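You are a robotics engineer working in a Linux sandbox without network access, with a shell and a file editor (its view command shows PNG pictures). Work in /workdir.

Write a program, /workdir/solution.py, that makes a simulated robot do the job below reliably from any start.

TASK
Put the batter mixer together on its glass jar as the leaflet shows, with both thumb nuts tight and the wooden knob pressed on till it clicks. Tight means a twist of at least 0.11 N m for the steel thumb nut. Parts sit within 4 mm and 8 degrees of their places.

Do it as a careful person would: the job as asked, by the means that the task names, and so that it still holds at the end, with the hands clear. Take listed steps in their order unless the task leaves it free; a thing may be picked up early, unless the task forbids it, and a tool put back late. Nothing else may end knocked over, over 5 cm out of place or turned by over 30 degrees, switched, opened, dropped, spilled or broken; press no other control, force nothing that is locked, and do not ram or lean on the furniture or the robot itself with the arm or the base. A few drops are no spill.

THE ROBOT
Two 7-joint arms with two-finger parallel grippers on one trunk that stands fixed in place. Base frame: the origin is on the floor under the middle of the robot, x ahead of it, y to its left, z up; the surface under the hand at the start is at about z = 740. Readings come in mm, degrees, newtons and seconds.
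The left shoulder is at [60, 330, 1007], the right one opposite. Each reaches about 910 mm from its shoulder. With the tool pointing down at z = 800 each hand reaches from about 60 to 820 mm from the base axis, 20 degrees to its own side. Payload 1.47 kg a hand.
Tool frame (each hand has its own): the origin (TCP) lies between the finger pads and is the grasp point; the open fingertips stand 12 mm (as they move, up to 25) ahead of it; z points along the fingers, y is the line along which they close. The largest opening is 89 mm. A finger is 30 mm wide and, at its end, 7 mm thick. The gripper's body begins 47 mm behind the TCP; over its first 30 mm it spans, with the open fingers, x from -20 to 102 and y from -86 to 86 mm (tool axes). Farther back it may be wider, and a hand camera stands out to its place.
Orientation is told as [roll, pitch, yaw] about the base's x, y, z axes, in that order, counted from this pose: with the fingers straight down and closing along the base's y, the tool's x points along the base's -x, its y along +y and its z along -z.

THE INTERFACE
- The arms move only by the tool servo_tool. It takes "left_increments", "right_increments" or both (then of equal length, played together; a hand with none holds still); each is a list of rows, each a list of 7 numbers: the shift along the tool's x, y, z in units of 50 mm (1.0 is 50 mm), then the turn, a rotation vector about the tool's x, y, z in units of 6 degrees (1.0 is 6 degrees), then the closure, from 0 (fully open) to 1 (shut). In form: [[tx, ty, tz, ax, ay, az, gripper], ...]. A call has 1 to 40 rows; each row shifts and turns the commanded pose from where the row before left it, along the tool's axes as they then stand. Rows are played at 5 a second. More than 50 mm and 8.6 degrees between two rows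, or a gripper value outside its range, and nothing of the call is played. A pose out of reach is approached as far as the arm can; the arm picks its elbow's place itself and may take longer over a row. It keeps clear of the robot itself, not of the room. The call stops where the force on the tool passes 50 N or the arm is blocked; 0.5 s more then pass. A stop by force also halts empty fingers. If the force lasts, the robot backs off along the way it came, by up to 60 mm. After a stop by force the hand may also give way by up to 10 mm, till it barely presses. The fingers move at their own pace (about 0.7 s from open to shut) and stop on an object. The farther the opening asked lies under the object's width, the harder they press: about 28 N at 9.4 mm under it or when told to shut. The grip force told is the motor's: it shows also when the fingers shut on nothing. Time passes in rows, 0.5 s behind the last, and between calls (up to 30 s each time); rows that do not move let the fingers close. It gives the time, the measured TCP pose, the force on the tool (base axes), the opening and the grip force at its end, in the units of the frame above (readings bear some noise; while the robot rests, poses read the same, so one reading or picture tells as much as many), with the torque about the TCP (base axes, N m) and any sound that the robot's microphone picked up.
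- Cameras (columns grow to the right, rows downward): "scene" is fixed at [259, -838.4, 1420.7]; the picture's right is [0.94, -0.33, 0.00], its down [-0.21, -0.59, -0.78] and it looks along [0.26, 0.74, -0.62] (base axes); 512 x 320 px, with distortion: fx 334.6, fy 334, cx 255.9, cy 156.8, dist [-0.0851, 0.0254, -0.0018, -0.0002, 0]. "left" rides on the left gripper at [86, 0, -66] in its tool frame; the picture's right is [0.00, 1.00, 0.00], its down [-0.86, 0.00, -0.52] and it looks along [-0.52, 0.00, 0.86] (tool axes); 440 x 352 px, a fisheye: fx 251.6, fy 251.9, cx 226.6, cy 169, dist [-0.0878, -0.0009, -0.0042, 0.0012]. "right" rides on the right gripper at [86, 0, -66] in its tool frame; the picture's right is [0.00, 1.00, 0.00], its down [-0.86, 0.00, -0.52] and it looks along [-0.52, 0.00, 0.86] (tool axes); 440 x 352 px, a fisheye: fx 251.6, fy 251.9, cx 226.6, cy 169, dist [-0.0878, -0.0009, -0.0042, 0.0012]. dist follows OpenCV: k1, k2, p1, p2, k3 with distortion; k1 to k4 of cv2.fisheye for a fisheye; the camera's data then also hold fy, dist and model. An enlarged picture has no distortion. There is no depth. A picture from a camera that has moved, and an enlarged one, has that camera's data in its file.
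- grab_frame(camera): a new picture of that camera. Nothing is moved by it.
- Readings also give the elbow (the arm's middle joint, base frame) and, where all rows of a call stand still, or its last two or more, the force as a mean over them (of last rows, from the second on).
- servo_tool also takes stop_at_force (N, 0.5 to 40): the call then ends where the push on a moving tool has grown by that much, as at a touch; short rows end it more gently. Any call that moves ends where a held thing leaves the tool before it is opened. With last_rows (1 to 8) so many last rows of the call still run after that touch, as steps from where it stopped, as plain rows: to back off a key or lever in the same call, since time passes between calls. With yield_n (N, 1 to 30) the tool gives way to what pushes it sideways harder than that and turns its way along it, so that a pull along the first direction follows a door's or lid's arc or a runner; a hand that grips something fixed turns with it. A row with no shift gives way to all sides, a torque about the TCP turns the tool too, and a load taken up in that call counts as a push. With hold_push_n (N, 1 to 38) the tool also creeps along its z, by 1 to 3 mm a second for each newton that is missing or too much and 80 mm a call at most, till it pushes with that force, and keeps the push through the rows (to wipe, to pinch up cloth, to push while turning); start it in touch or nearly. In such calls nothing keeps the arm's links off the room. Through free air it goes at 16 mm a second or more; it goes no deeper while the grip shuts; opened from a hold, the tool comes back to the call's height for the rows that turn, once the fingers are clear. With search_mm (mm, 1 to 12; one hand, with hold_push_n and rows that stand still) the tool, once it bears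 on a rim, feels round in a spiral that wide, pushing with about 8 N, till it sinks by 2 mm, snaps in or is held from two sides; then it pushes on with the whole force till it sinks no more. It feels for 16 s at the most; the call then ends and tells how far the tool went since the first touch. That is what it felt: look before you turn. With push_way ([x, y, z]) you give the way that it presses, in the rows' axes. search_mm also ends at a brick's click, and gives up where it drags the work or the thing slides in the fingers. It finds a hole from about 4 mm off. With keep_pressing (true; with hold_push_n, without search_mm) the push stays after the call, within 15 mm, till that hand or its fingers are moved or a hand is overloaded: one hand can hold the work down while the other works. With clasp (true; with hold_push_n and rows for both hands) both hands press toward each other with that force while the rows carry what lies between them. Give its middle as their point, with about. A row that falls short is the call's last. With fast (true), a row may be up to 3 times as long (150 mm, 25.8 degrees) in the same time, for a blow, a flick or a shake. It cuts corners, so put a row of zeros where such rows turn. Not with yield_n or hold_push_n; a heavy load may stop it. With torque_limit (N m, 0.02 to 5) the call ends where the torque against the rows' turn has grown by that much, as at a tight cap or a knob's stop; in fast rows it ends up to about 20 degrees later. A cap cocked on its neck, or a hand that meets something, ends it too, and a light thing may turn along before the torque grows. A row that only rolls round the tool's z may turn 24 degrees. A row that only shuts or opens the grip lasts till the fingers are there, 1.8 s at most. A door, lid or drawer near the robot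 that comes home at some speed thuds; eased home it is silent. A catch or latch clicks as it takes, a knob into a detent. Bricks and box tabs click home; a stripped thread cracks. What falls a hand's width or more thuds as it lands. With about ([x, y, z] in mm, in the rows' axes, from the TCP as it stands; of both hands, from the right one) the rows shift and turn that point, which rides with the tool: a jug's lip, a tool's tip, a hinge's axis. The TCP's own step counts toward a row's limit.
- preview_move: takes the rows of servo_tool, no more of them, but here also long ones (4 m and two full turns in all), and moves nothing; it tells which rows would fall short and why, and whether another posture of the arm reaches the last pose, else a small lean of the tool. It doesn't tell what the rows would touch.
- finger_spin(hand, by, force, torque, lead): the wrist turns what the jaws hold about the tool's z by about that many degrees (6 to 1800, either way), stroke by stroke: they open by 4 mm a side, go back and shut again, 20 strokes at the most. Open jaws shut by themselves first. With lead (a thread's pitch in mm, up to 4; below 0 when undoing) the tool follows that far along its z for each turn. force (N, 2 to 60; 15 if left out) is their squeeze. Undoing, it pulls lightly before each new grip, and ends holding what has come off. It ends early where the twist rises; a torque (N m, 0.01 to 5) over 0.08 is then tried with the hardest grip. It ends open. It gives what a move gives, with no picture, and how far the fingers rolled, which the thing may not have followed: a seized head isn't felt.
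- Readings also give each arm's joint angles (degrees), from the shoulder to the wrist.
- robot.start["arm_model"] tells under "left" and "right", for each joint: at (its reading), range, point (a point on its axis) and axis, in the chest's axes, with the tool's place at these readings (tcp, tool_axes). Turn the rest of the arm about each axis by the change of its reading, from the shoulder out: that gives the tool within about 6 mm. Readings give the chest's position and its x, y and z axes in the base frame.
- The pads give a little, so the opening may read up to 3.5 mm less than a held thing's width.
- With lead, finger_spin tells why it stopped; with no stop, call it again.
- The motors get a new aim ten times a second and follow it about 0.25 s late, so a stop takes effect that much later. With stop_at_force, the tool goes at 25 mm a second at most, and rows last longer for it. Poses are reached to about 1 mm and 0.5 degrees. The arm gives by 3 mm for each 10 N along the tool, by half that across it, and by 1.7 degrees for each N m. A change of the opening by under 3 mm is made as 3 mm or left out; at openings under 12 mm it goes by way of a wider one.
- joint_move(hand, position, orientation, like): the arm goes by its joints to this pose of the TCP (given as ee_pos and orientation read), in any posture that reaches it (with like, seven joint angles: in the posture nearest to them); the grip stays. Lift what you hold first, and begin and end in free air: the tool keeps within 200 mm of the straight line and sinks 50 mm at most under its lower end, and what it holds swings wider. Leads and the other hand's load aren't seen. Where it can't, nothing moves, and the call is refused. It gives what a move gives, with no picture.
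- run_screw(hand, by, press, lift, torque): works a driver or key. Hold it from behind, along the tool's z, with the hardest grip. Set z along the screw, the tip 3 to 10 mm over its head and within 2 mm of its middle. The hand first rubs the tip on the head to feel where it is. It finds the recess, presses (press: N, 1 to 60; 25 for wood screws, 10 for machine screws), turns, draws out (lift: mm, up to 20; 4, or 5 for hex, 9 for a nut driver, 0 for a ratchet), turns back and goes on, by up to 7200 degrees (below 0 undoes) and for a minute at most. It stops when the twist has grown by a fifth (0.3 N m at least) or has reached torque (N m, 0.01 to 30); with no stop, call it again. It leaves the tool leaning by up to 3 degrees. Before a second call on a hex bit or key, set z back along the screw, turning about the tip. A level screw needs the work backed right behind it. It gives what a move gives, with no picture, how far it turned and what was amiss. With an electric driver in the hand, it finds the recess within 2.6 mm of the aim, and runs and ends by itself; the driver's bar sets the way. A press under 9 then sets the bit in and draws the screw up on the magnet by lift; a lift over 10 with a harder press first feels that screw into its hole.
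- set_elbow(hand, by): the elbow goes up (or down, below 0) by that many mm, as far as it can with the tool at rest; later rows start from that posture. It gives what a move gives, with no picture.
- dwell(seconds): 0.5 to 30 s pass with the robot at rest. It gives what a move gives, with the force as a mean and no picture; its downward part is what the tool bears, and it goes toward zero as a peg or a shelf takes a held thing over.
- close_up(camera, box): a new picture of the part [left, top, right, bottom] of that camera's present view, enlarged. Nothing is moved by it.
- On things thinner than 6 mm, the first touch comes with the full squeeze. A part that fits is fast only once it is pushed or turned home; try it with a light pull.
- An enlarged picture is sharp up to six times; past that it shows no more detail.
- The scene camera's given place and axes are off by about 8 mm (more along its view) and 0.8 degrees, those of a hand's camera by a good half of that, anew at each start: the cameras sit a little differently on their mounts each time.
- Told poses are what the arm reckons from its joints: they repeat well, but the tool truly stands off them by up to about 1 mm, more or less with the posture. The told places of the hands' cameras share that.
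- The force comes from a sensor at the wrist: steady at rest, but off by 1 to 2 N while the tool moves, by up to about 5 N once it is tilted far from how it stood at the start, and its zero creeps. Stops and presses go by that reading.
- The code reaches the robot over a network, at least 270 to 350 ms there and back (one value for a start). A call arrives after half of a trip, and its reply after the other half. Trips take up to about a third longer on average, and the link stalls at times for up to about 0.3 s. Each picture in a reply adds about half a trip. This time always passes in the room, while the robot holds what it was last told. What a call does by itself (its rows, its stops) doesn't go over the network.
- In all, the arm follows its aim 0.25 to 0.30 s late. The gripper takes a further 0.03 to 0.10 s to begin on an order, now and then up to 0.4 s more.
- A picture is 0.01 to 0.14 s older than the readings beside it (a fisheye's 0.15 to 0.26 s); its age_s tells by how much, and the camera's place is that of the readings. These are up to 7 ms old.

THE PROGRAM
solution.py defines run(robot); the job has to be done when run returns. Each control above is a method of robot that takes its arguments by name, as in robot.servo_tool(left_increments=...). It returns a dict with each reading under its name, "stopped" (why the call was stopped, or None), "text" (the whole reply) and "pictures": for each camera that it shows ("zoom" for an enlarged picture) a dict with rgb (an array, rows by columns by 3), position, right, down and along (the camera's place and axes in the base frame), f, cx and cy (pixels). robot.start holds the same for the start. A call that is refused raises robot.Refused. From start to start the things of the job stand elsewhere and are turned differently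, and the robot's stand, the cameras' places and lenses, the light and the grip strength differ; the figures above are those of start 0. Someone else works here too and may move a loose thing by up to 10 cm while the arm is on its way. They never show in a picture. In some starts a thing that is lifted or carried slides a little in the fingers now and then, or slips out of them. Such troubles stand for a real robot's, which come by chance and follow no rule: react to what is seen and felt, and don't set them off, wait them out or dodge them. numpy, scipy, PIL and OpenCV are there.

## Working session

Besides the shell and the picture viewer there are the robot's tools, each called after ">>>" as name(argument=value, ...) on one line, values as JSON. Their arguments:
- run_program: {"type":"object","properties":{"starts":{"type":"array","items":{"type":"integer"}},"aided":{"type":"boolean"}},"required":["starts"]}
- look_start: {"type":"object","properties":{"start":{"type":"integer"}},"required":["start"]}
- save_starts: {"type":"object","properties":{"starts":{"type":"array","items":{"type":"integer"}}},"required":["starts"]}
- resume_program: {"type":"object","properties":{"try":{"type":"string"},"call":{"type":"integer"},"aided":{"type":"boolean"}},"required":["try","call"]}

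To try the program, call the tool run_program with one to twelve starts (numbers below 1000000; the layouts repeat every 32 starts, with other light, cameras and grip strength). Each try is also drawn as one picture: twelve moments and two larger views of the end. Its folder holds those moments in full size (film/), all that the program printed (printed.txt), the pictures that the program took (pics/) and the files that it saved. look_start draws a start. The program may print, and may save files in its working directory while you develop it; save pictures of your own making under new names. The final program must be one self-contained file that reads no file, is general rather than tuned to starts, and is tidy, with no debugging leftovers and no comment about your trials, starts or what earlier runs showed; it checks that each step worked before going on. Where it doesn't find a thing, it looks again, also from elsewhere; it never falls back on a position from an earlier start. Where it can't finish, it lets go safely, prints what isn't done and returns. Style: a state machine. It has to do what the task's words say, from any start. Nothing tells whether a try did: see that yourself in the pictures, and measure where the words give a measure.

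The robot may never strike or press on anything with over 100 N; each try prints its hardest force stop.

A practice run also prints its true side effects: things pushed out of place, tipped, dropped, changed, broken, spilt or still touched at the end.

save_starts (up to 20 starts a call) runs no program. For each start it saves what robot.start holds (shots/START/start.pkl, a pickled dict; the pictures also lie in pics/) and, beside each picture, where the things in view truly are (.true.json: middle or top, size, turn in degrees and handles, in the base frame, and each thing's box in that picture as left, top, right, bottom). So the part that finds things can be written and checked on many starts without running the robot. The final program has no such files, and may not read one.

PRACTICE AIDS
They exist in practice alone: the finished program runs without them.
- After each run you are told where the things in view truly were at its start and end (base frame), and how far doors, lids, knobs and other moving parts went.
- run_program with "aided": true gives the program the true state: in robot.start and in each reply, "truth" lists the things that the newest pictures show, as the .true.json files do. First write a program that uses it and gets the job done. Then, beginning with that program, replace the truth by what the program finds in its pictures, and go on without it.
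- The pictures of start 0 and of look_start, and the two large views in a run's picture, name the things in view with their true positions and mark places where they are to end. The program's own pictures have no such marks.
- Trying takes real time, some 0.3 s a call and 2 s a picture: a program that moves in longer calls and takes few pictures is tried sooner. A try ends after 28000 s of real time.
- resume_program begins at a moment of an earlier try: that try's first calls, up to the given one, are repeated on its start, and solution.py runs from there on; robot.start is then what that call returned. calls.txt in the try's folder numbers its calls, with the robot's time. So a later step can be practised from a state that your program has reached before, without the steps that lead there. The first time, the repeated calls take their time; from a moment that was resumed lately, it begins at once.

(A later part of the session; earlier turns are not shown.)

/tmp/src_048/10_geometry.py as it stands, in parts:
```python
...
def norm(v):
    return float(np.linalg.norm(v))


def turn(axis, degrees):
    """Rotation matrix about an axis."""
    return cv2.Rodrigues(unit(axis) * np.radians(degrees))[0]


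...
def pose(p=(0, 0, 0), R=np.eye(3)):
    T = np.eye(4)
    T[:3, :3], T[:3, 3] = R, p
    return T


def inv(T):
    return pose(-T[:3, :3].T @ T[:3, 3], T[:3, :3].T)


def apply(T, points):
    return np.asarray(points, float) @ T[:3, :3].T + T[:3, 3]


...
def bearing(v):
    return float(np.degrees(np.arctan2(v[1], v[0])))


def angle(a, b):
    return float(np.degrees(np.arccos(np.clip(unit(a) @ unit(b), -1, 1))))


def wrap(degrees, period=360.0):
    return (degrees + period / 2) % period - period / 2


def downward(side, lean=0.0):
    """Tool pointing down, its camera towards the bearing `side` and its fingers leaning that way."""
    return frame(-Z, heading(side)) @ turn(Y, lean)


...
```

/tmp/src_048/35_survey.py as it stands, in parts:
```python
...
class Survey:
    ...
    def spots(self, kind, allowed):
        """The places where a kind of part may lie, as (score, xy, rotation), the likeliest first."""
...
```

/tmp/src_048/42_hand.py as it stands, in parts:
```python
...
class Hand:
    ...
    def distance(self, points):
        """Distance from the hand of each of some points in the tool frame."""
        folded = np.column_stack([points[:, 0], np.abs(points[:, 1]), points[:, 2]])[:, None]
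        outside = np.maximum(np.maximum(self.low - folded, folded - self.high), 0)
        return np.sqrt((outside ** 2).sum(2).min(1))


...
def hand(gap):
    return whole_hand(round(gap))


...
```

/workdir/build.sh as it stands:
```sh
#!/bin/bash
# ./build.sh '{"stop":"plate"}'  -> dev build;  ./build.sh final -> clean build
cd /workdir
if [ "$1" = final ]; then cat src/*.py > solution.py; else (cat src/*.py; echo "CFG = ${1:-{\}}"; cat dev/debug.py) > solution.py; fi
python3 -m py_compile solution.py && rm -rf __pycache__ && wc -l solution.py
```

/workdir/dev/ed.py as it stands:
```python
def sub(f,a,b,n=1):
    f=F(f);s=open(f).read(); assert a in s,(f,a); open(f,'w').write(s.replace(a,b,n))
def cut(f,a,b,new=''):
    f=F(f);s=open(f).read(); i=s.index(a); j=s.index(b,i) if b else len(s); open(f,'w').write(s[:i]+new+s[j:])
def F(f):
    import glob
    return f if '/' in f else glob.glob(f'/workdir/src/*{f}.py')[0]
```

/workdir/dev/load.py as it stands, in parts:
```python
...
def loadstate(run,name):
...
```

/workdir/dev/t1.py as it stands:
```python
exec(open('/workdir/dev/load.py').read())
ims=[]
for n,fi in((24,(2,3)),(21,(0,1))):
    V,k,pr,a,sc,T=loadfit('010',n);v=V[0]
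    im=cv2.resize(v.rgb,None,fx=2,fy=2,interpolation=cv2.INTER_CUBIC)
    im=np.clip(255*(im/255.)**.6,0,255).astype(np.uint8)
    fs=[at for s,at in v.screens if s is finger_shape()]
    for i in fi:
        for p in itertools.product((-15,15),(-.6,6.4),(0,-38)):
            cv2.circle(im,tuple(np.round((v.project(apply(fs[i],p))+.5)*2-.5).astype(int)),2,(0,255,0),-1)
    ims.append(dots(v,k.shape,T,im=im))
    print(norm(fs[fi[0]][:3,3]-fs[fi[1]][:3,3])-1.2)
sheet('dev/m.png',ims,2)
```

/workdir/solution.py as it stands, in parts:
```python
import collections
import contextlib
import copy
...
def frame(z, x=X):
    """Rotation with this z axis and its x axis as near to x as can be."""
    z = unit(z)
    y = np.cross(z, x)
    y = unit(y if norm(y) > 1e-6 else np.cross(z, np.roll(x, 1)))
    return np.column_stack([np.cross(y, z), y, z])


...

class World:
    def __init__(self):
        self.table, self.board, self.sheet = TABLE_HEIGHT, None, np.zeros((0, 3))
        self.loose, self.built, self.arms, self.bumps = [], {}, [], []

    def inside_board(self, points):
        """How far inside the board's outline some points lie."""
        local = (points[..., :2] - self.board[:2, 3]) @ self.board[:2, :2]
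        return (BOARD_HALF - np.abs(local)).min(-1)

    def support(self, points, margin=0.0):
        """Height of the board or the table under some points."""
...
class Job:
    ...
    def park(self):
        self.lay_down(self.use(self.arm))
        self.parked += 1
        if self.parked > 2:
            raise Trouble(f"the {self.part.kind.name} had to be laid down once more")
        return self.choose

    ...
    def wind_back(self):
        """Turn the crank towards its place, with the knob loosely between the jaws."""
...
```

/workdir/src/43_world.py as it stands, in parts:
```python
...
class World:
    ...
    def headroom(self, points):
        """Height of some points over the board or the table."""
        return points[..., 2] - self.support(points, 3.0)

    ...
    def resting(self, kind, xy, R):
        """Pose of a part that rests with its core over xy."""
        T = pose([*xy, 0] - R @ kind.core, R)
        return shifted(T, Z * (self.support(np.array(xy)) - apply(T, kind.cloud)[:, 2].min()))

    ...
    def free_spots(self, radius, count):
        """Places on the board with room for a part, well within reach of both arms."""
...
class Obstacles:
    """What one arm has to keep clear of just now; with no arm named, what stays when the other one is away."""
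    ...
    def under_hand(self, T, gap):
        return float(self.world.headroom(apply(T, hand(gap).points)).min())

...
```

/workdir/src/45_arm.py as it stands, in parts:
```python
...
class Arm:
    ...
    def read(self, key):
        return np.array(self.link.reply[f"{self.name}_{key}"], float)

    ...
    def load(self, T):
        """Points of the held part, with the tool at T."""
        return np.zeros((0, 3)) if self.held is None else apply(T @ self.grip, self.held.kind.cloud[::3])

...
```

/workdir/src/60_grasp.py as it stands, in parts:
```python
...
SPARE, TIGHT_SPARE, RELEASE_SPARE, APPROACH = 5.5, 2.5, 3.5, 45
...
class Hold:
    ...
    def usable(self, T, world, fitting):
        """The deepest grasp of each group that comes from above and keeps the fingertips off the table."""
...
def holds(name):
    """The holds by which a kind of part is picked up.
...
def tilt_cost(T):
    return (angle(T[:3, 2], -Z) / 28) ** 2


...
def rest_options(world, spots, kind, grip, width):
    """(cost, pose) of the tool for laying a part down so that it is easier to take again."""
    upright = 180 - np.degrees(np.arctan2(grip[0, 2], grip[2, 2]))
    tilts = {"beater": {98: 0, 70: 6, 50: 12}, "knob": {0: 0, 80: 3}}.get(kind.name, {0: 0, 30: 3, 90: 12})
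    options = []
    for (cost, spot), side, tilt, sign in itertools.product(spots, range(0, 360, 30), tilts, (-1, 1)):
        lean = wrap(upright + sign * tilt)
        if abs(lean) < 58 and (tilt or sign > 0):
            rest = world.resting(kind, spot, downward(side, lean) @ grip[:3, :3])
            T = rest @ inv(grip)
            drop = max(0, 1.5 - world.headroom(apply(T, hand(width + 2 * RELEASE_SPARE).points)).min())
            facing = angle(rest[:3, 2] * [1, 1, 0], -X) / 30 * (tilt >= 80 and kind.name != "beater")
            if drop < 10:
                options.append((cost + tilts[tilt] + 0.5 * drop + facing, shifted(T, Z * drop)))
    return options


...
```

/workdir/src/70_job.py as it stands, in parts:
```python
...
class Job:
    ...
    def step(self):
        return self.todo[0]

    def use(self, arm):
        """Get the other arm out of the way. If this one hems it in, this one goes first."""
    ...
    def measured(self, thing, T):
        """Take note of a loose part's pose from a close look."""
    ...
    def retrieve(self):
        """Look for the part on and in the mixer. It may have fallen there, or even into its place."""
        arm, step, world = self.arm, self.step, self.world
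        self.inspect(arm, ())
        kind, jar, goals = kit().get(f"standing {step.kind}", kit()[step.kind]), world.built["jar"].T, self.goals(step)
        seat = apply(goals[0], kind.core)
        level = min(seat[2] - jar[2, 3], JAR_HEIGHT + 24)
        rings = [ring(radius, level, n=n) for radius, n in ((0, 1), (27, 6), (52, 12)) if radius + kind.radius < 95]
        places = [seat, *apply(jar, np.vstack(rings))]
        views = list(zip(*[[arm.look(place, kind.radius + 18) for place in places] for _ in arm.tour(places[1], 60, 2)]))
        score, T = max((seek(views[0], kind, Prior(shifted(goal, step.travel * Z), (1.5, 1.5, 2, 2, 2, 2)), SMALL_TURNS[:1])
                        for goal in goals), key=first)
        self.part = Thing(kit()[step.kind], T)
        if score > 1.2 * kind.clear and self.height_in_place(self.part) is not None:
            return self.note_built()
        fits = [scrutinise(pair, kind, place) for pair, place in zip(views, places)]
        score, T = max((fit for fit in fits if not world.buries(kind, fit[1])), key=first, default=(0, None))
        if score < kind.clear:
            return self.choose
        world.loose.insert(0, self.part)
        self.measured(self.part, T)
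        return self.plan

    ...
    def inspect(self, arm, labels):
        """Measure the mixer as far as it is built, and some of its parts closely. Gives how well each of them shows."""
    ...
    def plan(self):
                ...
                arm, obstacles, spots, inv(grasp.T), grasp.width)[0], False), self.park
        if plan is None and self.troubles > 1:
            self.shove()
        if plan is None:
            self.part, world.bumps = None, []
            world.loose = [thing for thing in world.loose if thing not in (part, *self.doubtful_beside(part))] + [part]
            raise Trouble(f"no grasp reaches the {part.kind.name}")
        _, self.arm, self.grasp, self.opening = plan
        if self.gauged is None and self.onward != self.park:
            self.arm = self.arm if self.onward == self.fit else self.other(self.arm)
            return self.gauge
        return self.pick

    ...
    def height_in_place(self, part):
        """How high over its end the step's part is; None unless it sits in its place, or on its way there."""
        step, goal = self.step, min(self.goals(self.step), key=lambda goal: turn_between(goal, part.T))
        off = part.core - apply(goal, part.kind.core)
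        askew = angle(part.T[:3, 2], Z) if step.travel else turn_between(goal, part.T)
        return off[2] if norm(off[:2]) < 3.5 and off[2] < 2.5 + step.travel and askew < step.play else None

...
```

```bash
cd /workdir && export OMP_NUM_THREADS=1 && cat > /tmp/t2.py <<'E'
exec(open('/workdir/dev/load.py').read())
job=loadstate('049_start7','823_plan')
part,world=job.part,job.world
job.measured(part,pose([398,-171,748.2],turn(Z,20)))
obstacles=Obstacles(world,None,part); spots=world.free_spots(part.kind.radius,3); print(spots)
H=holds('thumb nut')[0]
print(len(H.usable(part.T,world,False)))
for grasp in H.grasps:
    T=part.T@grasp.T
    if abs(bearing(T[:3,0])-35)>3 or T[2,2]>-0.5: continue
    gap=grasp.width+11
    print(f'pitch {angle(grasp.T[:3,2],-Z):.0f} side {bearing(T[:3,0]):.0f} g {grasp.T[:3,3]} cost {grasp.cost:.1f} tiltc {tilt_cost(T):.1f} under {obstacles.under_hand(T,gap):.1f} self {hand(gap).distance(apply(inv(grasp.T), part.kind.cloud)).min():.1f}')
E
python3 /tmp/t2.py
```

```text
[(np.float64(1.3873549296404426), array([395.42,  20.2 ])), (np.float64(1.8089989800885937), array([465.5 , -49.73])), (np.float64(2.609409507315205), array([385.23, 200.19]))]
24
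pitch 135 side 35 g [-23.1    6.19   2.05] cost 5.4 tiltc 2.6 under -16.0 self 5.5
pitch 135 side 35 g [-22.42   6.01   2.76] cost 4.5 tiltc 2.6 under -16.8 self 5.5
pitch 135 side 35 g [-21.74   5.82   3.47] cost 4.2 tiltc 2.6 under -17.5 self 5.5
pitch 135 side 35 g [-21.05   5.64   4.17] cost 4.1 tiltc 2.6 under -18.2 self 5.5
pitch 135 side 35 g [-20.37   5.46   4.88] cost 3.9 tiltc 2.6 under -18.9 self 5.5
pitch 135 side 35 g [-19.69   5.28   5.59] cost 3.8 tiltc 2.6 under -19.6 self 5.5
pitch 135 side 35 g [-19.     5.09   6.3 ] cost 3.7 tiltc 2.6 under -20.3 self 5.5
pitch 135 side 35 g [-18.32   4.91   7.  ] cost 3.6 tiltc 2.6 under -21.0 self 5.5
pitch 135 side 35 g [-17.64   4.73   7.71] cost 3.5 tiltc 2.6 under -21.7 self 5.5
pitch 135 side 35 g [-16.96   4.54   8.42] cost 3.3 tiltc 2.6 under -22.4 self 5.5
pitch 135 side 35 g [-16.27   4.36   9.12] cost 3.2 tiltc 2.6 under -23.1 self 5.5
pitch 135 side 35 g [-15.59   4.18   9.83] cost 3.1 tiltc 2.6 under -23.8 self 5.5
pitch 135 side 35 g [-14.91   3.99  10.54] cost 3.0 tiltc 2.6 under -24.5 self 5.5
pitch 135 side 35 g [-14.22   3.81  11.25] cost 2.9 tiltc 2.6 under -25.2 self 5.5
pitch 135 side 35 g [-13.54   3.63  11.95] cost 2.7 tiltc 2.6 under -25.9 self 5.5
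pitch 135 side 35 g [-12.86   3.45  12.66] cost 2.6 tiltc 2.6 under -26.7 self 5.5
pitch 135 side 35 g [-21.05   5.64  -4.31] cost 5.4 tiltc 2.6 under -9.7 self 5.5
pitch 135 side 35 g [-20.37   5.46  -3.6 ] cost 4.8 tiltc 2.6 under -10.4 self 5.5
pitch 135 side 35 g [-19.69   5.28  -2.9 ] cost 3.9 tiltc 2.6 under -11.1 self 5.5
pitch 135 side 35 g [-19.     5.09  -2.19] cost 3.1 tiltc 2.6 under -11.8 self 5.5
pitch 135 side 35 g [-18.32   4.91  -1.48] cost 2.3 tiltc 2.6 under -12.5 self 5.5
pitch 135 side 35 g [-17.64   4.73  -0.78] cost 1.9 tiltc 2.6 under -13.2 self 5.5
pitch 135 side 35 g [-16.96   4.54  -0.07] cost 1.8 tiltc 2.6 under -13.9 self 5.5
pitch 135 side 35 g [-16.27   4.36   0.64] cost 1.7 tiltc 2.6 under -14.6 self 5.5
pitch 135 side 35 g [-15.59   4.18   1.35] cost 1.6 tiltc 2.6 under -15.3 self 5.5
pitch 135 side 35 g [-14.91   3.99   2.05] cost 1.4 tiltc 2.6 under -16.0 self 5.5
pitch 135 side 35 g [-14.22   3.81   2.76] cost 1.3 tiltc 2.6 under -16.8 self 5.5
pitch 135 side 35 g [-13.54   3.63   3.47] cost 1.2 tiltc 2.6 under -17.5 self 5.5
pitch 135 side 35 g [-12.86   3.45   4.17] cost 1.1 tiltc 2.6 under -18.2 self 5.5
pitch 135 side 35 g [-12.17   3.26   4.88] cost 1.0 tiltc 2.6 under -18.9 self 5.5
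pitch 135 side 35 g [-11.49   3.08   5.59] cost 0.8 tiltc 2.6 under -19.6 self 5.5
pitch 135 side 35 g [-10.81   2.9    6.3 ] cost 0.7 tiltc 2.6 under -20.3 self 5.5
pitch 135 side 35 g [-10.13   2.71   7.  ] cost 0.6 tiltc 2.6 under -21.0 self 5.5
pitch 135 side 35 g [-9.44  2.53  7.71] cost 0.5 tiltc 2.6 under -21.7 self 5.5
pitch 135 side 35 g [-8.76  2.35  8.42] cost 0.4 tiltc 2.6 under -22.4 self 5.5
pitch 135 side 35 g [-16.96   4.54  -8.55] cost 5.0 tiltc 2.6 under -5.4 self 5.5
pitch 135 side 35 g [-16.27   4.36  -7.85] cost 4.4 tiltc 2.6 under -6.1 self 5.5
pitch 135 side 35 g [-15.59   4.18  -7.14] cost 3.6 tiltc 2.6 under -6.9 self 5.5
pitch 135 side 35 g [-14.91   3.99  -6.43] cost 2.8 tiltc 2.6 under -7.6 self 5.5
pitch 135 side 35 g [-14.22   3.81  -5.72] cost 1.9 tiltc 2.6 under -8.3 self 5.5
pitch 135 side 35 g [-13.54   3.63  -5.02] cost 1.6 tiltc 2.6 under -9.0 self 5.5
pitch 135 side 35 g [-12.86   3.45  -4.31] cost 1.4 tiltc 2.6 under -9.7 self 5.5
pitch 135 side 35 g [-12.17   3.26  -3.6 ] cost 1.3 tiltc 2.6 under -10.4 self 5.5
pitch 135 side 35 g [-11.49   3.08  -2.9 ] cost 1.2 tiltc 2.6 under -11.1 self 5.5
pitch 135 side 35 g [-10.81   2.9   -2.19] cost 1.1 tiltc 2.6 under -11.8 self 5.5
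pitch 135 side 35 g [-10.13   2.71  -1.48] cost 1.0 tiltc 2.6 under -12.5 self 5.5
pitch 135 side 35 g [-9.44  2.53 -0.78] cost 0.8 tiltc 2.6 under -13.2 self 5.5
pitch 135 side 35 g [-8.76  2.35 -0.07] cost 0.7 tiltc 2.6 under -13.9 self 5.5
pitch 135 side 35 g [-8.08  2.16  0.64] cost 0.6 tiltc 2.6 under -14.6 self 5.5
pitch 135 side 35 g [-7.39  1.98  1.35] cost 0.5 tiltc 2.6 under -15.3 self 5.5
pitch 135 side 35 g [-6.71  1.8   2.05] cost 0.4 tiltc 2.6 under -16.0 self 5.5
pitch 135 side 35 g [-6.03  1.61  2.76] cost 0.2 tiltc 2.6 under -16.8 self 5.5
pitch 135 side 35 g [-5.34  1.43  3.47] cost 0.1 tiltc 2.6 under -17.5 self 5.5
pitch 135 side 35 g [-4.66  1.25  4.17] cost 0.0 tiltc 2.6 under -18.2 self 5.5
pitch 135 side 35 g [-12.86   3.45 -12.8 ] cost 5.4 tiltc 2.6 under -1.2 self 5.5
pitch 135 side 35 g [-12.17   3.26 -12.09] cost 4.8 tiltc 2.6 under -1.9 self 5.5
pitch 135 side 35 g [-11.49   3.08 -11.38] cost 3.9 tiltc 2.6 under -2.6 self 5.5
pitch 135 side 35 g [-10.81   2.9  -10.67] cost 3.1 tiltc 2.6 under -3.3 self 5.5
pitch 135 side 35 g [-10.13   2.71  -9.97] cost 2.3 tiltc 2.6 under -4.0 self 5.5
pitch 135 side 35 g [-9.44  2.53 -9.26] cost 1.9 tiltc 2.6 under -4.7 self 5.5
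pitch 135 side 35 g [-8.76  2.35 -8.55] cost 1.8 tiltc 2.6 under -5.4 self 5.5
pitch 135 side 35 g [-8.08  2.16 -7.85] cost 1.7 tiltc 2.6 under -6.1 self 5.5
pitch 135 side 35 g [-7.39  1.98 -7.14] cost 1.6 tiltc 2.6 under -6.9 self 5.5
pitch 135 side 35 g [-6.71  1.8  -6.43] cost 1.4 tiltc 2.6 under -7.6 self 5.5
pitch 135 side 35 g [-6.03  1.61 -5.72] cost 1.3 tiltc 2.6 under -8.3 self 5.5
pitch 135 side 35 g [-5.34  1.43 -5.02] cost 1.2 tiltc 2.6 under -9.0 self 5.5
pitch 135 side 35 g [-4.66  1.25 -4.31] cost 1.1 tiltc 2.6 under -9.7 self 5.5
pitch 135 side 35 g [-3.98  1.07 -3.6 ] cost 1.0 tiltc 2.6 under -10.4 self 5.5
pitch 135 side 35 g [-3.3   0.88 -2.9 ] cost 0.8 tiltc 2.6 under -11.1 self 5.5
pitch 135 side 35 g [-2.61  0.7  -2.19] cost 0.7 tiltc 2.6 under -11.8 self 5.5
pitch 135 side 35 g [-1.93  0.52 -1.48] cost 0.6 tiltc 2.6 under -12.5 self 5.5
pitch 135 side 35 g [-1.25  0.33 -0.78] cost 0.5 tiltc 2.6 under -13.2 self 5.5
pitch 135 side 35 g [-0.56  0.15 -0.07] cost 0.4 tiltc 2.6 under -13.9 self 5.5
pitch 135 side 35 g [ -8.76   2.35 -17.04] cost 5.7 tiltc 2.6 under 3.0 self 5.5
pitch 135 side 35 g [ -8.08   2.16 -16.33] cost 5.1 tiltc 2.6 under 2.3 self 5.5
pitch 135 side 35 g [ -7.39   1.98 -15.62] cost 4.5 tiltc 2.6 under 1.6 self 5.5
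pitch 135 side 35 g [ -6.71   1.8  -14.92] cost 4.4 tiltc 2.6 under 0.9 self 5.5
pitch 135 side 35 g [ -6.03   1.61 -14.21] cost 4.3 tiltc 2.6 under 0.2 self 5.5
pitch 135 side 35 g [ -5.34   1.43 -13.5 ] cost 4.2 tiltc 2.6 under -0.5 self 5.5
pitch 135 side 35 g [ -4.66   1.25 -12.8 ] cost 4.1 tiltc 2.6 under -1.2 self 5.5
pitch 135 side 35 g [ -3.98   1.07 -12.09] cost 3.9 tiltc 2.6 under -1.9 self 5.5
pitch 135 side 35 g [ -3.3    0.88 -11.38] cost 3.8 tiltc 2.6 under -2.6 self 5.5
pitch 135 side 35 g [ -2.61   0.7  -10.67] cost 3.7 tiltc 2.6 under -3.3 self 5.5
pitch 135 side 35 g [-1.93  0.52 -9.97] cost 3.6 tiltc 2.6 under -4.0 self 5.5
pitch 135 side 35 g [-1.25  0.33 -9.26] cost 3.5 tiltc 2.6 under -4.7 self 5.5
pitch 135 side 35 g [-0.56  0.15 -8.55] cost 3.3 tiltc 2.6 under -5.4 self 5.5
pitch 135 side 35 g [ 0.12 -0.03 -7.85] cost 3.2 tiltc 2.6 under -6.1 self 5.5
pitch 135 side 35 g [ 0.8  -0.22 -7.14] cost 3.1 tiltc 2.6 under -6.9 self 5.5
pitch 135 side 35 g [ 1.49 -0.4  -6.43] cost 3.0 tiltc 2.6 under -7.6 self 5.5
pitch 135 side 35 g [ 2.17 -0.58 -5.72] cost 2.9 tiltc 2.6 under -8.3 self 5.5
pitch 135 side 35 g [ 2.85 -0.76 -5.02] cost 2.7 tiltc 2.6 under -9.0 self 5.5
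pitch 135 side 35 g [ 3.54 -0.95 -4.31] cost 2.6 tiltc 2.6 under -9.7 self 5.5
pitch 135 side 35 g [  8.76  -2.35 -17.04] cost 5.7 tiltc 2.6 under -14.7 self 5.5
pitch 135 side 35 g [  8.08  -2.16 -16.33] cost 5.1 tiltc 2.6 under -15.4 self 5.5
pitch 135 side 35 g [  7.39  -1.98 -15.62] cost 4.5 tiltc 2.6 under -16.1 self 5.5
pitch 135 side 35 g [  6.71  -1.8  -14.92] cost 4.4 tiltc 2.6 under -16.8 self 5.5
pitch 135 side 35 g [  6.03  -1.61 -14.21] cost 4.3 tiltc 2.6 under -17.6 self 5.5
pitch 135 side 35 g [  5.34  -1.43 -13.5 ] cost 4.2 tiltc 2.6 under -18.3 self 5.5
pitch 135 side 35 g [  4.66  -1.25 -12.8 ] cost 4.1 tiltc 2.6 under -19.0 self 5.5
pitch 135 side 35 g [  3.98  -1.07 -12.09] cost 3.9 tiltc 2.6 under -19.7 self 5.5
pitch 135 side 35 g [  3.3   -0.88 -11.38] cost 3.8 tiltc 2.6 under -20.4 self 5.5
pitch 135 side 35 g [  2.61  -0.7  -10.67] cost 3.7 tiltc 2.6 under -21.1 self 5.5
pitch 135 side 35 g [ 1.93 -0.52 -9.97] cost 3.6 tiltc 2.6 under -21.8 self 5.5
pitch 135 side 35 g [ 1.25 -0.33 -9.26] cost 3.5 tiltc 2.6 under -22.5 self 5.5
pitch 135 side 35 g [ 0.56 -0.15 -8.55] cost 3.3 tiltc 2.6 under -23.2 self 5.5
pitch 135 side 35 g [-0.12  0.03 -7.85] cost 3.2 tiltc 2.6 under -23.9 self 5.5
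pitch 135 side 35 g [-0.8   0.22 -7.14] cost 3.1 tiltc 2.6 under -24.6 self 5.5
pitch 135 side 35 g [-1.49  0.4  -6.43] cost 3.0 tiltc 2.6 under -25.3 self 5.5
pitch 135 side 35 g [-2.17  0.58 -5.72] cost 2.9 tiltc 2.6 under -26.0 self 5.5
pitch 135 side 35 g [-2.85  0.76 -5.02] cost 2.7 tiltc 2.6 under -26.7 self 5.5
pitch 135 side 35 g [-3.54  0.95 -4.31] cost 2.6 tiltc 2.6 under -27.5 self 5.5
pitch 135 side 35 g [ 12.86  -3.45 -12.8 ] cost 5.4 tiltc 2.6 under -19.0 self 5.5
pitch 135 side 35 g [ 12.17  -3.26 -12.09] cost 4.8 tiltc 2.6 under -19.7 self 5.5
pitch 135 side 35 g [ 11.49  -3.08 -11.38] cost 3.9 tiltc 2.6 under -20.4 self 5.5
pitch 135 side 35 g [ 10.81  -2.9  -10.67] cost 3.1 tiltc 2.6 under -21.1 self 5.5
pitch 135 side 35 g [10.13 -2.71 -9.97] cost 2.3 tiltc 2.6 under -21.8 self 5.5
pitch 135 side 35 g [ 9.44 -2.53 -9.26] cost 1.9 tiltc 2.6 under -22.5 self 5.5
pitch 135 side 35 g [ 8.76 -2.35 -8.55] cost 1.8 tiltc 2.6 under -23.2 self 5.5
pitch 135 side 35 g [ 8.08 -2.16 -7.85] cost 1.7 tiltc 2.6 under -23.9 self 5.5
pitch 135 side 35 g [ 7.39 -1.98 -7.14] cost 1.6 tiltc 2.6 under -24.6 self 5.5
pitch 135 side 35 g [ 6.71 -1.8  -6.43] cost 1.4 tiltc 2.6 under -25.3 self 5.5
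pitch 135 side 35 g [ 6.03 -1.61 -5.72] cost 1.3 tiltc 2.6 under -26.0 self 5.5
pitch 135 side 35 g [ 5.34 -1.43 -5.02] cost 1.2 tiltc 2.6 under -26.7 self 5.5
pitch 135 side 35 g [ 4.66 -1.25 -4.31] cost 1.1 tiltc 2.6 under -27.5 self 5.5
pitch 135 side 35 g [ 3.98 -1.07 -3.6 ] cost 1.0 tiltc 2.6 under -28.2 self 5.5
pitch 135 side 35 g [ 3.3  -0.88 -2.9 ] cost 0.8 tiltc 2.6 under -28.9 self 5.5
pitch 135 side 35 g [ 2.61 -0.7  -2.19] cost 0.7 tiltc 2.6 under -29.6 self 5.5
pitch 135 side 35 g [ 1.93 -0.52 -1.48] cost 0.6 tiltc 2.6 under -30.3 self 5.5
pitch 135 side 35 g [ 1.25 -0.33 -0.78] cost 0.5 tiltc 2.6 under -31.0 self 5.5
pitch 135 side 35 g [ 0.56 -0.15 -0.07] cost 0.4 tiltc 2.6 under -31.7 self 5.5
pitch 135 side 35 g [16.96 -4.54 -8.55] cost 5.0 tiltc 2.6 under -23.2 self 5.5
pitch 135 side 35 g [16.27 -4.36 -7.85] cost 4.4 tiltc 2.6 under -23.9 self 5.5
pitch 135 side 35 g [15.59 -4.18 -7.14] cost 3.6 tiltc 2.6 under -24.6 self 5.5
pitch 135 side 35 g [14.91 -3.99 -6.43] cost 2.8 tiltc 2.6 under -25.3 self 5.5
pitch 135 side 35 g [14.22 -3.81 -5.72] cost 1.9 tiltc 2.6 under -26.0 self 5.5
pitch 135 side 35 g [13.54 -3.63 -5.02] cost 1.6 tiltc 2.6 under -26.7 self 5.5
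pitch 135 side 35 g [12.86 -3.45 -4.31] cost 1.4 tiltc 2.6 under -27.5 self 5.5
pitch 135 side 35 g [12.17 -3.26 -3.6 ] cost 1.3 tiltc 2.6 under -28.2 self 5.5
pitch 135 side 35 g [11.49 -3.08 -2.9 ] cost 1.2 tiltc 2.6 under -28.9 self 5.5
pitch 135 side 35 g [10.81 -2.9  -2.19] cost 1.1 tiltc 2.6 under -29.6 self 5.5
pitch 135 side 35 g [10.13 -2.71 -1.48] cost 1.0 tiltc 2.6 under -30.3 self 5.5
pitch 135 side 35 g [ 9.44 -2.53 -0.78] cost 0.8 tiltc 2.6 under -31.0 self 5.5
pitch 135 side 35 g [ 8.76 -2.35 -0.07] cost 0.7 tiltc 2.6 under -31.7 self 5.5
pitch 135 side 35 g [ 8.08 -2.16  0.64] cost 0.6 tiltc 2.6 under -32.4 self 5.5
pitch 135 side 35 g [ 7.39 -1.98  1.35] cost 0.5 tiltc 2.6 under -33.1 self 5.5
pitch 135 side 35 g [ 6.71 -1.8   2.05] cost 0.4 tiltc 2.6 under -33.8 self 5.5
pitch 135 side 35 g [ 6.03 -1.61  2.76] cost 0.2 tiltc 2.6 under -34.5 self 5.5
pitch 135 side 35 g [ 5.34 -1.43  3.47] cost 0.1 tiltc 2.6 under -35.2 self 5.5
pitch 135 side 35 g [ 4.66 -1.25  4.17] cost 0.0 tiltc 2.6 under -35.9 self 5.5
pitch 135 side 35 g [21.05 -5.64 -4.31] cost 5.4 tiltc 2.6 under -27.5 self 5.5
pitch 135 side 35 g [20.37 -5.46 -3.6 ] cost 4.8 tiltc 2.6 under -28.2 self 5.5
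pitch 135 side 35 g [19.69 -5.28 -2.9 ] cost 3.9 tiltc 2.6 under -28.9 self 5.5
pitch 135 side 35 g [19.   -5.09 -2.19] cost 3.1 tiltc 2.6 under -29.6 self 5.5
pitch 135 side 35 g [18.32 -4.91 -1.48] cost 2.3 tiltc 2.6 under -30.3 self 5.5
pitch 135 side 35 g [17.64 -4.73 -0.78] cost 1.9 tiltc 2.6 under -31.0 self 5.5
pitch 135 side 35 g [16.96 -4.54 -0.07] cost 1.8 tiltc 2.6 under -31.7 self 5.5
pitch 135 side 35 g [16.27 -4.36  0.64] cost 1.7 tiltc 2.6 under -32.4 self 5.5
pitch 135 side 35 g [15.59 -4.18  1.35] cost 1.6 tiltc 2.6 under -33.1 self 5.5
pitch 135 side 35 g [14.91 -3.99  2.05] cost 1.4 tiltc 2.6 under -33.8 self 5.5
pitch 135 side 35 g [14.22 -3.81  2.76] cost 1.3 tiltc 2.6 under -34.5 self 5.5
pitch 135 side 35 g [13.54 -3.63  3.47] cost 1.2 tiltc 2.6 under -35.2 self 5.5
pitch 135 side 35 g [12.86 -3.45  4.17] cost 1.1 tiltc 2.6 under -35.9 self 5.5
pitch 135 side 35 g [12.17 -3.26  4.88] cost 1.0 tiltc 2.6 under -36.6 self 5.5
pitch 135 side 35 g [11.49 -3.08  5.59] cost 0.8 tiltc 2.6 under -37.4 self 5.5
pitch 135 side 35 g [10.81 -2.9   6.3 ] cost 0.7 tiltc 2.6 under -38.1 self 5.5
pitch 135 side 35 g [10.13 -2.71  7.  ] cost 0.6 tiltc 2.6 under -38.8 self 5.5
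pitch 135 side 35 g [ 9.44 -2.53  7.71] cost 0.5 tiltc 2.6 under -39.5 self 5.5
pitch 135 side 35 g [ 8.76 -2.35  8.42] cost 0.4 tiltc 2.6 under -40.2 self 5.5
pitch 135 side 35 g [23.1  -6.19  2.05] cost 5.4 tiltc 2.6 under -33.8 self 5.5
pitch 135 side 35 g [22.42 -6.01  2.76] cost 4.5 tiltc 2.6 under -34.5 self 5.5
pitch 135 side 35 g [21.74 -5.82  3.47] cost 4.2 tiltc 2.6 under -35.2 self 5.5
pitch 135 side 35 g [21.05 -5.64  4.17] cost 4.1 tiltc 2.6 under -35.9 self 5.5
pitch 135 side 35 g [20.37 -5.46  4.88] cost 3.9 tiltc 2.6 under -36.6 self 5.5
pitch 135 side 35 g [19.69 -5.28  5.59] cost 3.8 tiltc 2.6 under -37.4 self 5.5
pitch 135 side 35 g [19.   -5.09  6.3 ] cost 3.7 tiltc 2.6 under -38.1 self 5.5
pitch 135 side 35 g [18.32 -4.91  7.  ] cost 3.6 tiltc 2.6 under -38.8 self 5.5
pitch 135 side 35 g [17.64 -4.73  7.71] cost 3.5 tiltc 2.6 under -39.5 self 5.5
pitch 135 side 35 g [16.96 -4.54  8.42] cost 3.3 tiltc 2.6 under -40.2 self 5.5
pitch 135 side 35 g [16.27 -4.36  9.12] cost 3.2 tiltc 2.6 under -40.9 self 5.5
pitch 135 side 35 g [15.59 -4.18  9.83] cost 3.1 tiltc 2.6 under -41.6 self 5.5
pitch 135 side 35 g [14.91 -3.99 10.54] cost 3.0 tiltc 2.6 under -42.3 self 5.5
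pitch 135 side 35 g [14.22 -3.81 11.25] cost 2.9 tiltc 2.6 under -43.0 self 5.5
pitch 135 side 35 g [13.54 -3.63 11.95] cost 2.7 tiltc 2.6 under -43.7 self 5.5
pitch 135 side 35 g [12.86 -3.45 12.66] cost 2.6 tiltc 2.6 under -44.4 self 5.5
```

```bash
cd /workdir && export OMP_NUM_THREADS=1 && cat > /tmp/t2.py <<'E'
exec(open('/workdir/dev/load.py').read())
job=loadstate('049_start7','823_plan')
part,world=job.part,job.world
job.measured(part,pose([398,-171,748.2],turn(Z,20)))
obstacles=Obstacles(world,None,part); spots=world.free_spots(part.kind.radius,3)
H=holds('thumb nut')[0]
for grasp in H.usable(part.T,world,False)[:3]:
    T=part.T@grasp.T; grip=inv(grasp.T)
    gap=grasp.width+11
    print(f'side {bearing(T[:3,0]):.0f} g {grasp.T[:3,3]} under {obstacles.under_hand(T,gap):.1f}', len(rest_options(world,spots,part.kind,grip,grasp.width)))
    upright = 180 - np.degrees(np.arctan2(grip[0, 2], grip[2, 2]))
    for tilt in (60,70,80,90,100):
      for sign in (-1,1):
        lean=wrap(upright+sign*tilt)
        if abs(lean)<70:
            rest = world.resting(part.kind, spots[0][1], downward(0, lean) @ grip[:3, :3]); S=rest@inv(grip)
            print('  ',tilt,lean, 1.5 - world.headroom(apply(S, hand(grasp.width + 2 * RELEASE_SPARE).points)).min())
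E
python3 /tmp/t2.py
```

```text
side -175 g [  7.39   1.98 -15.62] under 1.6 0
   70 -64.999999999865 72.3442142094824
   80 -54.999999999865 50.29745828923876
   90 -44.999999999865 26.768016291577055
   100 -34.999999999865 5.058671923378256
side 155 g [  5.41   5.41 -15.62] under 1.6 0
   70 -64.999999999865 72.3442142094824
   80 -54.999999999865 50.29745828923876
   90 -44.999999999865 26.768016291577055
   100 -34.999999999865 5.05867192337837
side 125 g [  1.98   7.39 -15.62] under 1.6 0
   70 -64.999999999865 72.3442142094824
   80 -54.999999999865 50.29745828923876
   90 -44.999999999865 26.768016291577055
   100 -34.999999999865 5.058671923378256
```

```bash
cd /workdir && export OMP_NUM_THREADS=1 && cat > /tmp/e1.py <<'E'
exec(open('/workdir/dev/ed.py').read())
sub('grasp','''{0: 0, 30: 3, 90: 12})''','''{0: 0, 30: 3, 90: 12, 102: 13})''')
sub('job','''        arm, step, world = self.arm, self.step, self.world
        self.inspect(arm, ())
''','''        arm, step, world = self.use(self.arm), self.step, self.world
        if step.kind != "plate":
            self.inspect(arm, ())
''')
sub('job','''        if self.gauged is None and self.onward != self.park:
''','''        if self.gauged is None and self.onward != self.park and not self.astray:
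''')
sub('job','''        return off[2] if norm(off[:2]) < 3.5 and off[2] < 2.5 + step.travel and askew < step.play else None''',
'''        return off[2] if norm(off[:2]) < 3.5 and -2.5 < off[2] < 2.5 + step.travel and askew < step.play else None''')
E
python3 /tmp/e1.py; python3 /tmp/t1.py; grep -h "locate" runs/04[4-8]*/log.txt | grep -v "jar\|plate" | python3 -c "
import sys,re,collections
d=collections.defaultdict(list)
for l in sys.stdin:
    m=re.search(r'locate . (.*) a=(\S+) core \[\s*(\S+)\s+(\S+)\s+(\S+?)\s*\]',l)
    if m and float(m[2])>0.3: d[m[1]].append(float(m[5]))
for k,v in d.items(): v.sort(); print(k,len(v),v[:6],v[len(v)//2],v[-3:])
"
```

```text
park left tilt 30 pitch 60 [-17.42  -4.67  19.41] 15.0s
   park 6.353922039893684 [393.42  16.73 756.82] tilt 30 [0.25 0.43 0.87]
[ 398.  -171.   758.2] 179.99988540334746 False
park left tilt 45 pitch 135 [  7.39  -1.98 -15.62] 2.3s
   park 19.150453361189008 [393.05 200.19 771.9 ] tilt 102 [-0.98  0.   -0.21]
park right tilt 27 pitch 75 [19.8 -5.3 20.7] 14.2s
   park 7.400758400423285 [393.42  23.66 755.47] tilt 30 [ 0.25 -0.43  0.87]
[650.  100.  758.2] 179.99988540334746 False
park left tilt 45 pitch 135 [  5.41  -5.41 -15.62] 1.0s
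   park 20.207393586651484 [ 389.54 -163.04  771.9 ] tilt 102 [-0.49 -0.85 -0.21]
park left tilt 27 pitch 75 [ 14.49 -14.49  20.7 ] 14.8s
   park 7.420080790684624 [393.42  16.73 755.41] tilt 30 [0.25 0.43 0.87]
[330.  200.  756.2] 0.00011459665254114654 False
fit right tilt 0 pitch 0 [ 0.    0.   30.82] 3.4s
[ 600.  -350.   758.2] 179.99988540334746 False
park right tilt 45 pitch 135 [  1.98  -7.39 -15.62] 1.2s
   park 19.04926604721963 [ 392.4  -173.73  771.9 ] tilt 102 [-0.85  0.49 -0.21]
park left tilt 27 pitch 75 [  5.3 -19.8  20.7] 11.1s
   park 7.420080790684624 [393.42  16.73 755.47] tilt 30 [0.25 0.43 0.87]
[ 398.  -171.   759.3] 0.00011459665254114654
[533.28  89.63 892.97]
[533.28  89.62 894.97] 179.6569145651658 False
beater 103 [822.47, 822.5, 822.51, 822.55, 822.67, 822.73] 823.5 [824.51, 824.7, 824.75]
brass gear 32 [873.08, 873.18, 873.21, 873.23, 873.49, 873.56] 874.0 [874.59, 874.62, 874.73]
red gear 31 [875.72, 876.09, 876.16, 876.48, 876.52, 876.6] 877.18 [877.84, 877.93, 878.01]
bridge 15 [883.62, 884.14, 884.35, 884.47, 884.48, 884.75] 884.82 [885.17, 885.45, 885.56]
thumb nut 62 [896.39, 896.41, 896.51, 896.57, 896.66, 896.72] 902.22 [903.96, 904.11, 904.82]
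crank 123 [913.27, 913.28, 913.28, 913.41, 913.42, 913.42] 914.45 [915.59, 915.61, 915.61]
knob 42 [937.81, 938.05, 938.09, 938.16, 938.19, 938.22] 938.93 [940.01, 940.24, 940.38]Traceback (most recent call last):
  File "/tmp/t1.py", line 20, in <module>
    print(part.core); job.measured(part,part.T); print(part.core, angle(part.T[:3,2],Z), world.buries(part.kind,part.T)); show()
                                                                                                                          ~~~~^^
  File "/tmp/t1.py", line 5, in show
    t=time.time(); job.gauged=None; st=job.plan(); T=part.T@job.grasp.T
                                       ~~~~~~~~^^
  File "/workdir/src/70_job.py", line 383, in plan
    raise Trouble(f"no grasp reaches the {part.kind.name}")
Trouble: no grasp reaches the thumb nut
```

```bash
cd /workdir && export OMP_NUM_THREADS=1 && cat > /tmp/e1.py <<'E'
exec(open('/workdir/dev/ed.py').read())
sub('job','''and -2.5 < off[2] < 2.5 + step.travel''','''and off[2] < 2.5 + step.travel''')
sub('head','''import collections
''','''"""Puts the batter mixer together on its glass jar, in the leaflet's order.

The parts are found by fitting their shapes to the edges in the hand cameras' pictures. `Job` is the state machine:

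    survey -> calibrate -> choose -> find -> plan -> gauge -> pick -> fit -> check -> choose -> ... -> finish

A beater goes through hand_over after pick, and an awkwardly lying part through park. From check, a thumb nut goes
through tighten, and the knob through press and, if that has turned the crank, wind_back. A step that does not work
out raises Trouble, upon which the job chooses anew or, if a thing is lost, surveys again and tries to retrieve it.

Lengths are in mm, angles in degrees, forces in N and twists in N m; a pose is a 4 x 4 matrix in the base frame.
"""

import collections
''')
sub('world','''class World:
''','''class World:
    """The table, the board, the leaflet's sheet, the loose and the built parts, and where fingers met something unseen."""

''')
E
python3 /tmp/e1.py; ./build.sh final; awk '{ if (length($0)>125) print NR": "length($0)}' solution.py | tr '\n' ' '; python3 -m pyflakes solution.py 2>&1 | head; python3 - <<'E'
import ast,re,collections
s=open('/workdir/solution.py').read(); t=ast.parse(s)
names=collections.Counter(re.findall(r'[A-Za-z_]\w*',s))
for n in ast.walk(t):
    if isinstance(n,(ast.FunctionDef,ast.ClassDef)) and names[n.name]<2: print('unused',n.name)
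    if isinstance(n,ast.Name) and isinstance(n.ctx,ast.Store) and names[n.id]<2: print('unused var',n.id,n.lineno)
    if isinstance(n,ast.Attribute) and isinstance(n.ctx,ast.Store) and len(re.findall(r'\.'+n.attr+r'\b',s))<2: print('unused attr',n.attr,n.lineno)
for f in ast.walk(t):
    if isinstance(f,ast.FunctionDef):
        st={n.id for n in ast.walk(f) if isinstance(n,ast.Name) and isinstance(n.ctx,ast.Store)}|{a.arg for a in f.args.args}
        ld={n.id for n in ast.walk(f) if isinstance(n,ast.Name) and isinstance(n.ctx,ast.Load)}
        if st-ld-{'_','self'}: print(f.name,st-ld-{'_','self'})
print(max(map(len,s.split('\n'))))
E
grep -n "#" solution.py | grep -v "# --"
```

```text
2499 solution.py
672: 128 1093: 129 1105: 127 1681: 127 2093: 128 2347: 126 
python3.13: No module named pyflakes
unused on_level
129
225:# Each part has its origin in the middle of its underside and z along the way it goes on.
226:# The jar and the plate share their x and y: the bridge runs along x, the beaters stand at -y.
```

```bash
cd /workdir && grep -n "\.ray(\|def ray" src/*; awk '{ if (length($0)>120) print FILENAME":"FNR": "$0}' src/*.py
```

```text
src/30_vision.py:85:    def ray(self, pixel):
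src/30_vision.py:91:        ray = self.ray(pixel)
src/25_parts.py:82:     return shape.round([(3, CRANK_THICK), (3, CRANK_PIN_TOP - 1.2), (2, CRANK_PIN_TOP)], (CRANK_ARM, 0), 16, (False, True))
src/25_parts.py:147:         Kind("beater", beater_shape(), "grey", 63, attitudes([92, 106], 72, (0, 45)), spins=range(0, 90, 15), clear=0.34),
src/30_vision.py:249:     starts = sweep(views, kind.shape, kind.core, [prior.T[:3, :3] @ R for R in turns], apply(prior.T, kind.core), span, 4)
src/30_vision.py:254:     """(agreement, pose) of a part that lies near a place, in any of its usual ways or about at one of some rotations."""
src/30_vision.py:290:     swings = [turn(pads[:3, 1], swing) @ expected[:3, :3] @ turn(Z, spin) for swing in range(-40, 41, 4) for spin in (0, -3, 3)]
src/30_vision.py:293:               for S in sweep([view], kind.shape, pivot, swings, apply(pads, [0, 0, depth]), (12, 0, 5), 2, pads[:3, :3])]
src/30_vision.py:311:     firm = np.r_[[1e-3] * 3, [1] * 3, [4.0 ** -2] * 3, [0.008 ** -2] * 3, [0.0035 ** -2] * 7, [STRAY ** -2] * (size - 19)]
src/35_survey.py:156:             cells = np.round(LEAFLET_WIDTH * (1 + np.outer(np.linspace(-0.5, 0.5, 70), heading(yaw + 90)[:2]))).astype(int)
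src/43_world.py:43:     """The table, the board, the leaflet's sheet, the loose and the built parts, and where fingers met something unseen."""
src/43_world.py:71:         hidden = [thing.kind.shape.hides(apply(inv(thing.T), eye), apply(inv(thing.T), points)) for thing in self.built.values()]
src/43_world.py:83:         return self.sunk(apply(T, kind.cloud)) > 4 or self.covered(apply(T, kind.core + 0.85 * (kind.cloud - kind.core))) > 0.4
src/45_arm.py:123:         rooms = [min(self.room(obstacles, shifted(self.chain.forward(q)[0], -sag * Z)), self.forearm_room(obstacles, q) + 20)
src/60_grasp.py:42:                                                  for x in (-PAD_HALF, PAD_HALF) for y in (-1, 1) for out in (0, SPARE + 7)])
src/60_grasp.py:111:     """The best (cost, arm, grasp, gap) for picking a part up, or None. onward(arm, grasp) is the cost of what follows."""
src/60_grasp.py:122:             free = obstacles.under_hand(T, gap) > 1.2 and hand(gap).distance(apply(inv(grasp.T), thing.kind.cloud)).min() > 1.5
src/60_grasp.py:173:     for side, lean, roll, aside in itertools.product(range(0, 360, 30), (0, -20, 20, -40, 40), (0, -20, 20), (0, -8, 8)):
src/70_job.py:21:     *[Step(f"brass gear {i + 1}", "brass gear", f"beater {i + 1}", (0, 0, BEATER_LENGTH - 6), PLATE_TOP, 28, 6, QUARTERS)
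src/70_job.py:27:     Step("crank", "crank", "red gear", (0, 0, RED_TOP - 3), PLATE_TOP + HUB_TOP, 26, 6, QUARTERS, socket=(-CRANK_ARM, 0)),
src/70_job.py:102:         """(score, thing) for the best few spots for a kind of part. A spot that has proved empty before counts for less."""
src/70_job.py:238:         views = list(zip(*[[arm.look(place, kind.radius + 18) for place in places] for _ in arm.tour(places[1], 60, 2)]))
src/70_job.py:239:         score, T = max((seek(views[0], kind, Prior(shifted(goal, step.travel * Z), (1.5, 1.5, 2, 2, 2, 2)), SMALL_TURNS[:1])
src/70_job.py:293:         """Measure the part's place with the camera of the arm that is to put it there, if possible before it is picked."""
src/70_job.py:320:             starts += sweep(views, part.kind.shape, socket, attitudes([0], 1, range(0, 360, 3)), apply(T, socket), (2, 2, 3), 2)
src/70_job.py:350:         return best_landing(arm, obstacles, rest_options(self.world, spots, self.part.kind, grip, width), width, 30, 0.7)
src/70_job.py:355:         grasps = [grasp for grasp in shaft_hold().usable(self.goals(self.step)[0], self.world, True) if grasp.T[1, 1] > 0.9]
src/70_job.py:410:         score, T = seek([view], part.kind, Prior(part.T, spread, pose(part.core)), [np.eye(3)], 2 * np.array(spread[:3]))
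src/70_job.py:574:         swept = np.vstack([apply(turning @ pose(R=turn(Z, spin)), hand(NUT_WIDTH + 16).points) for spin in range(0, 360, 15)])
```

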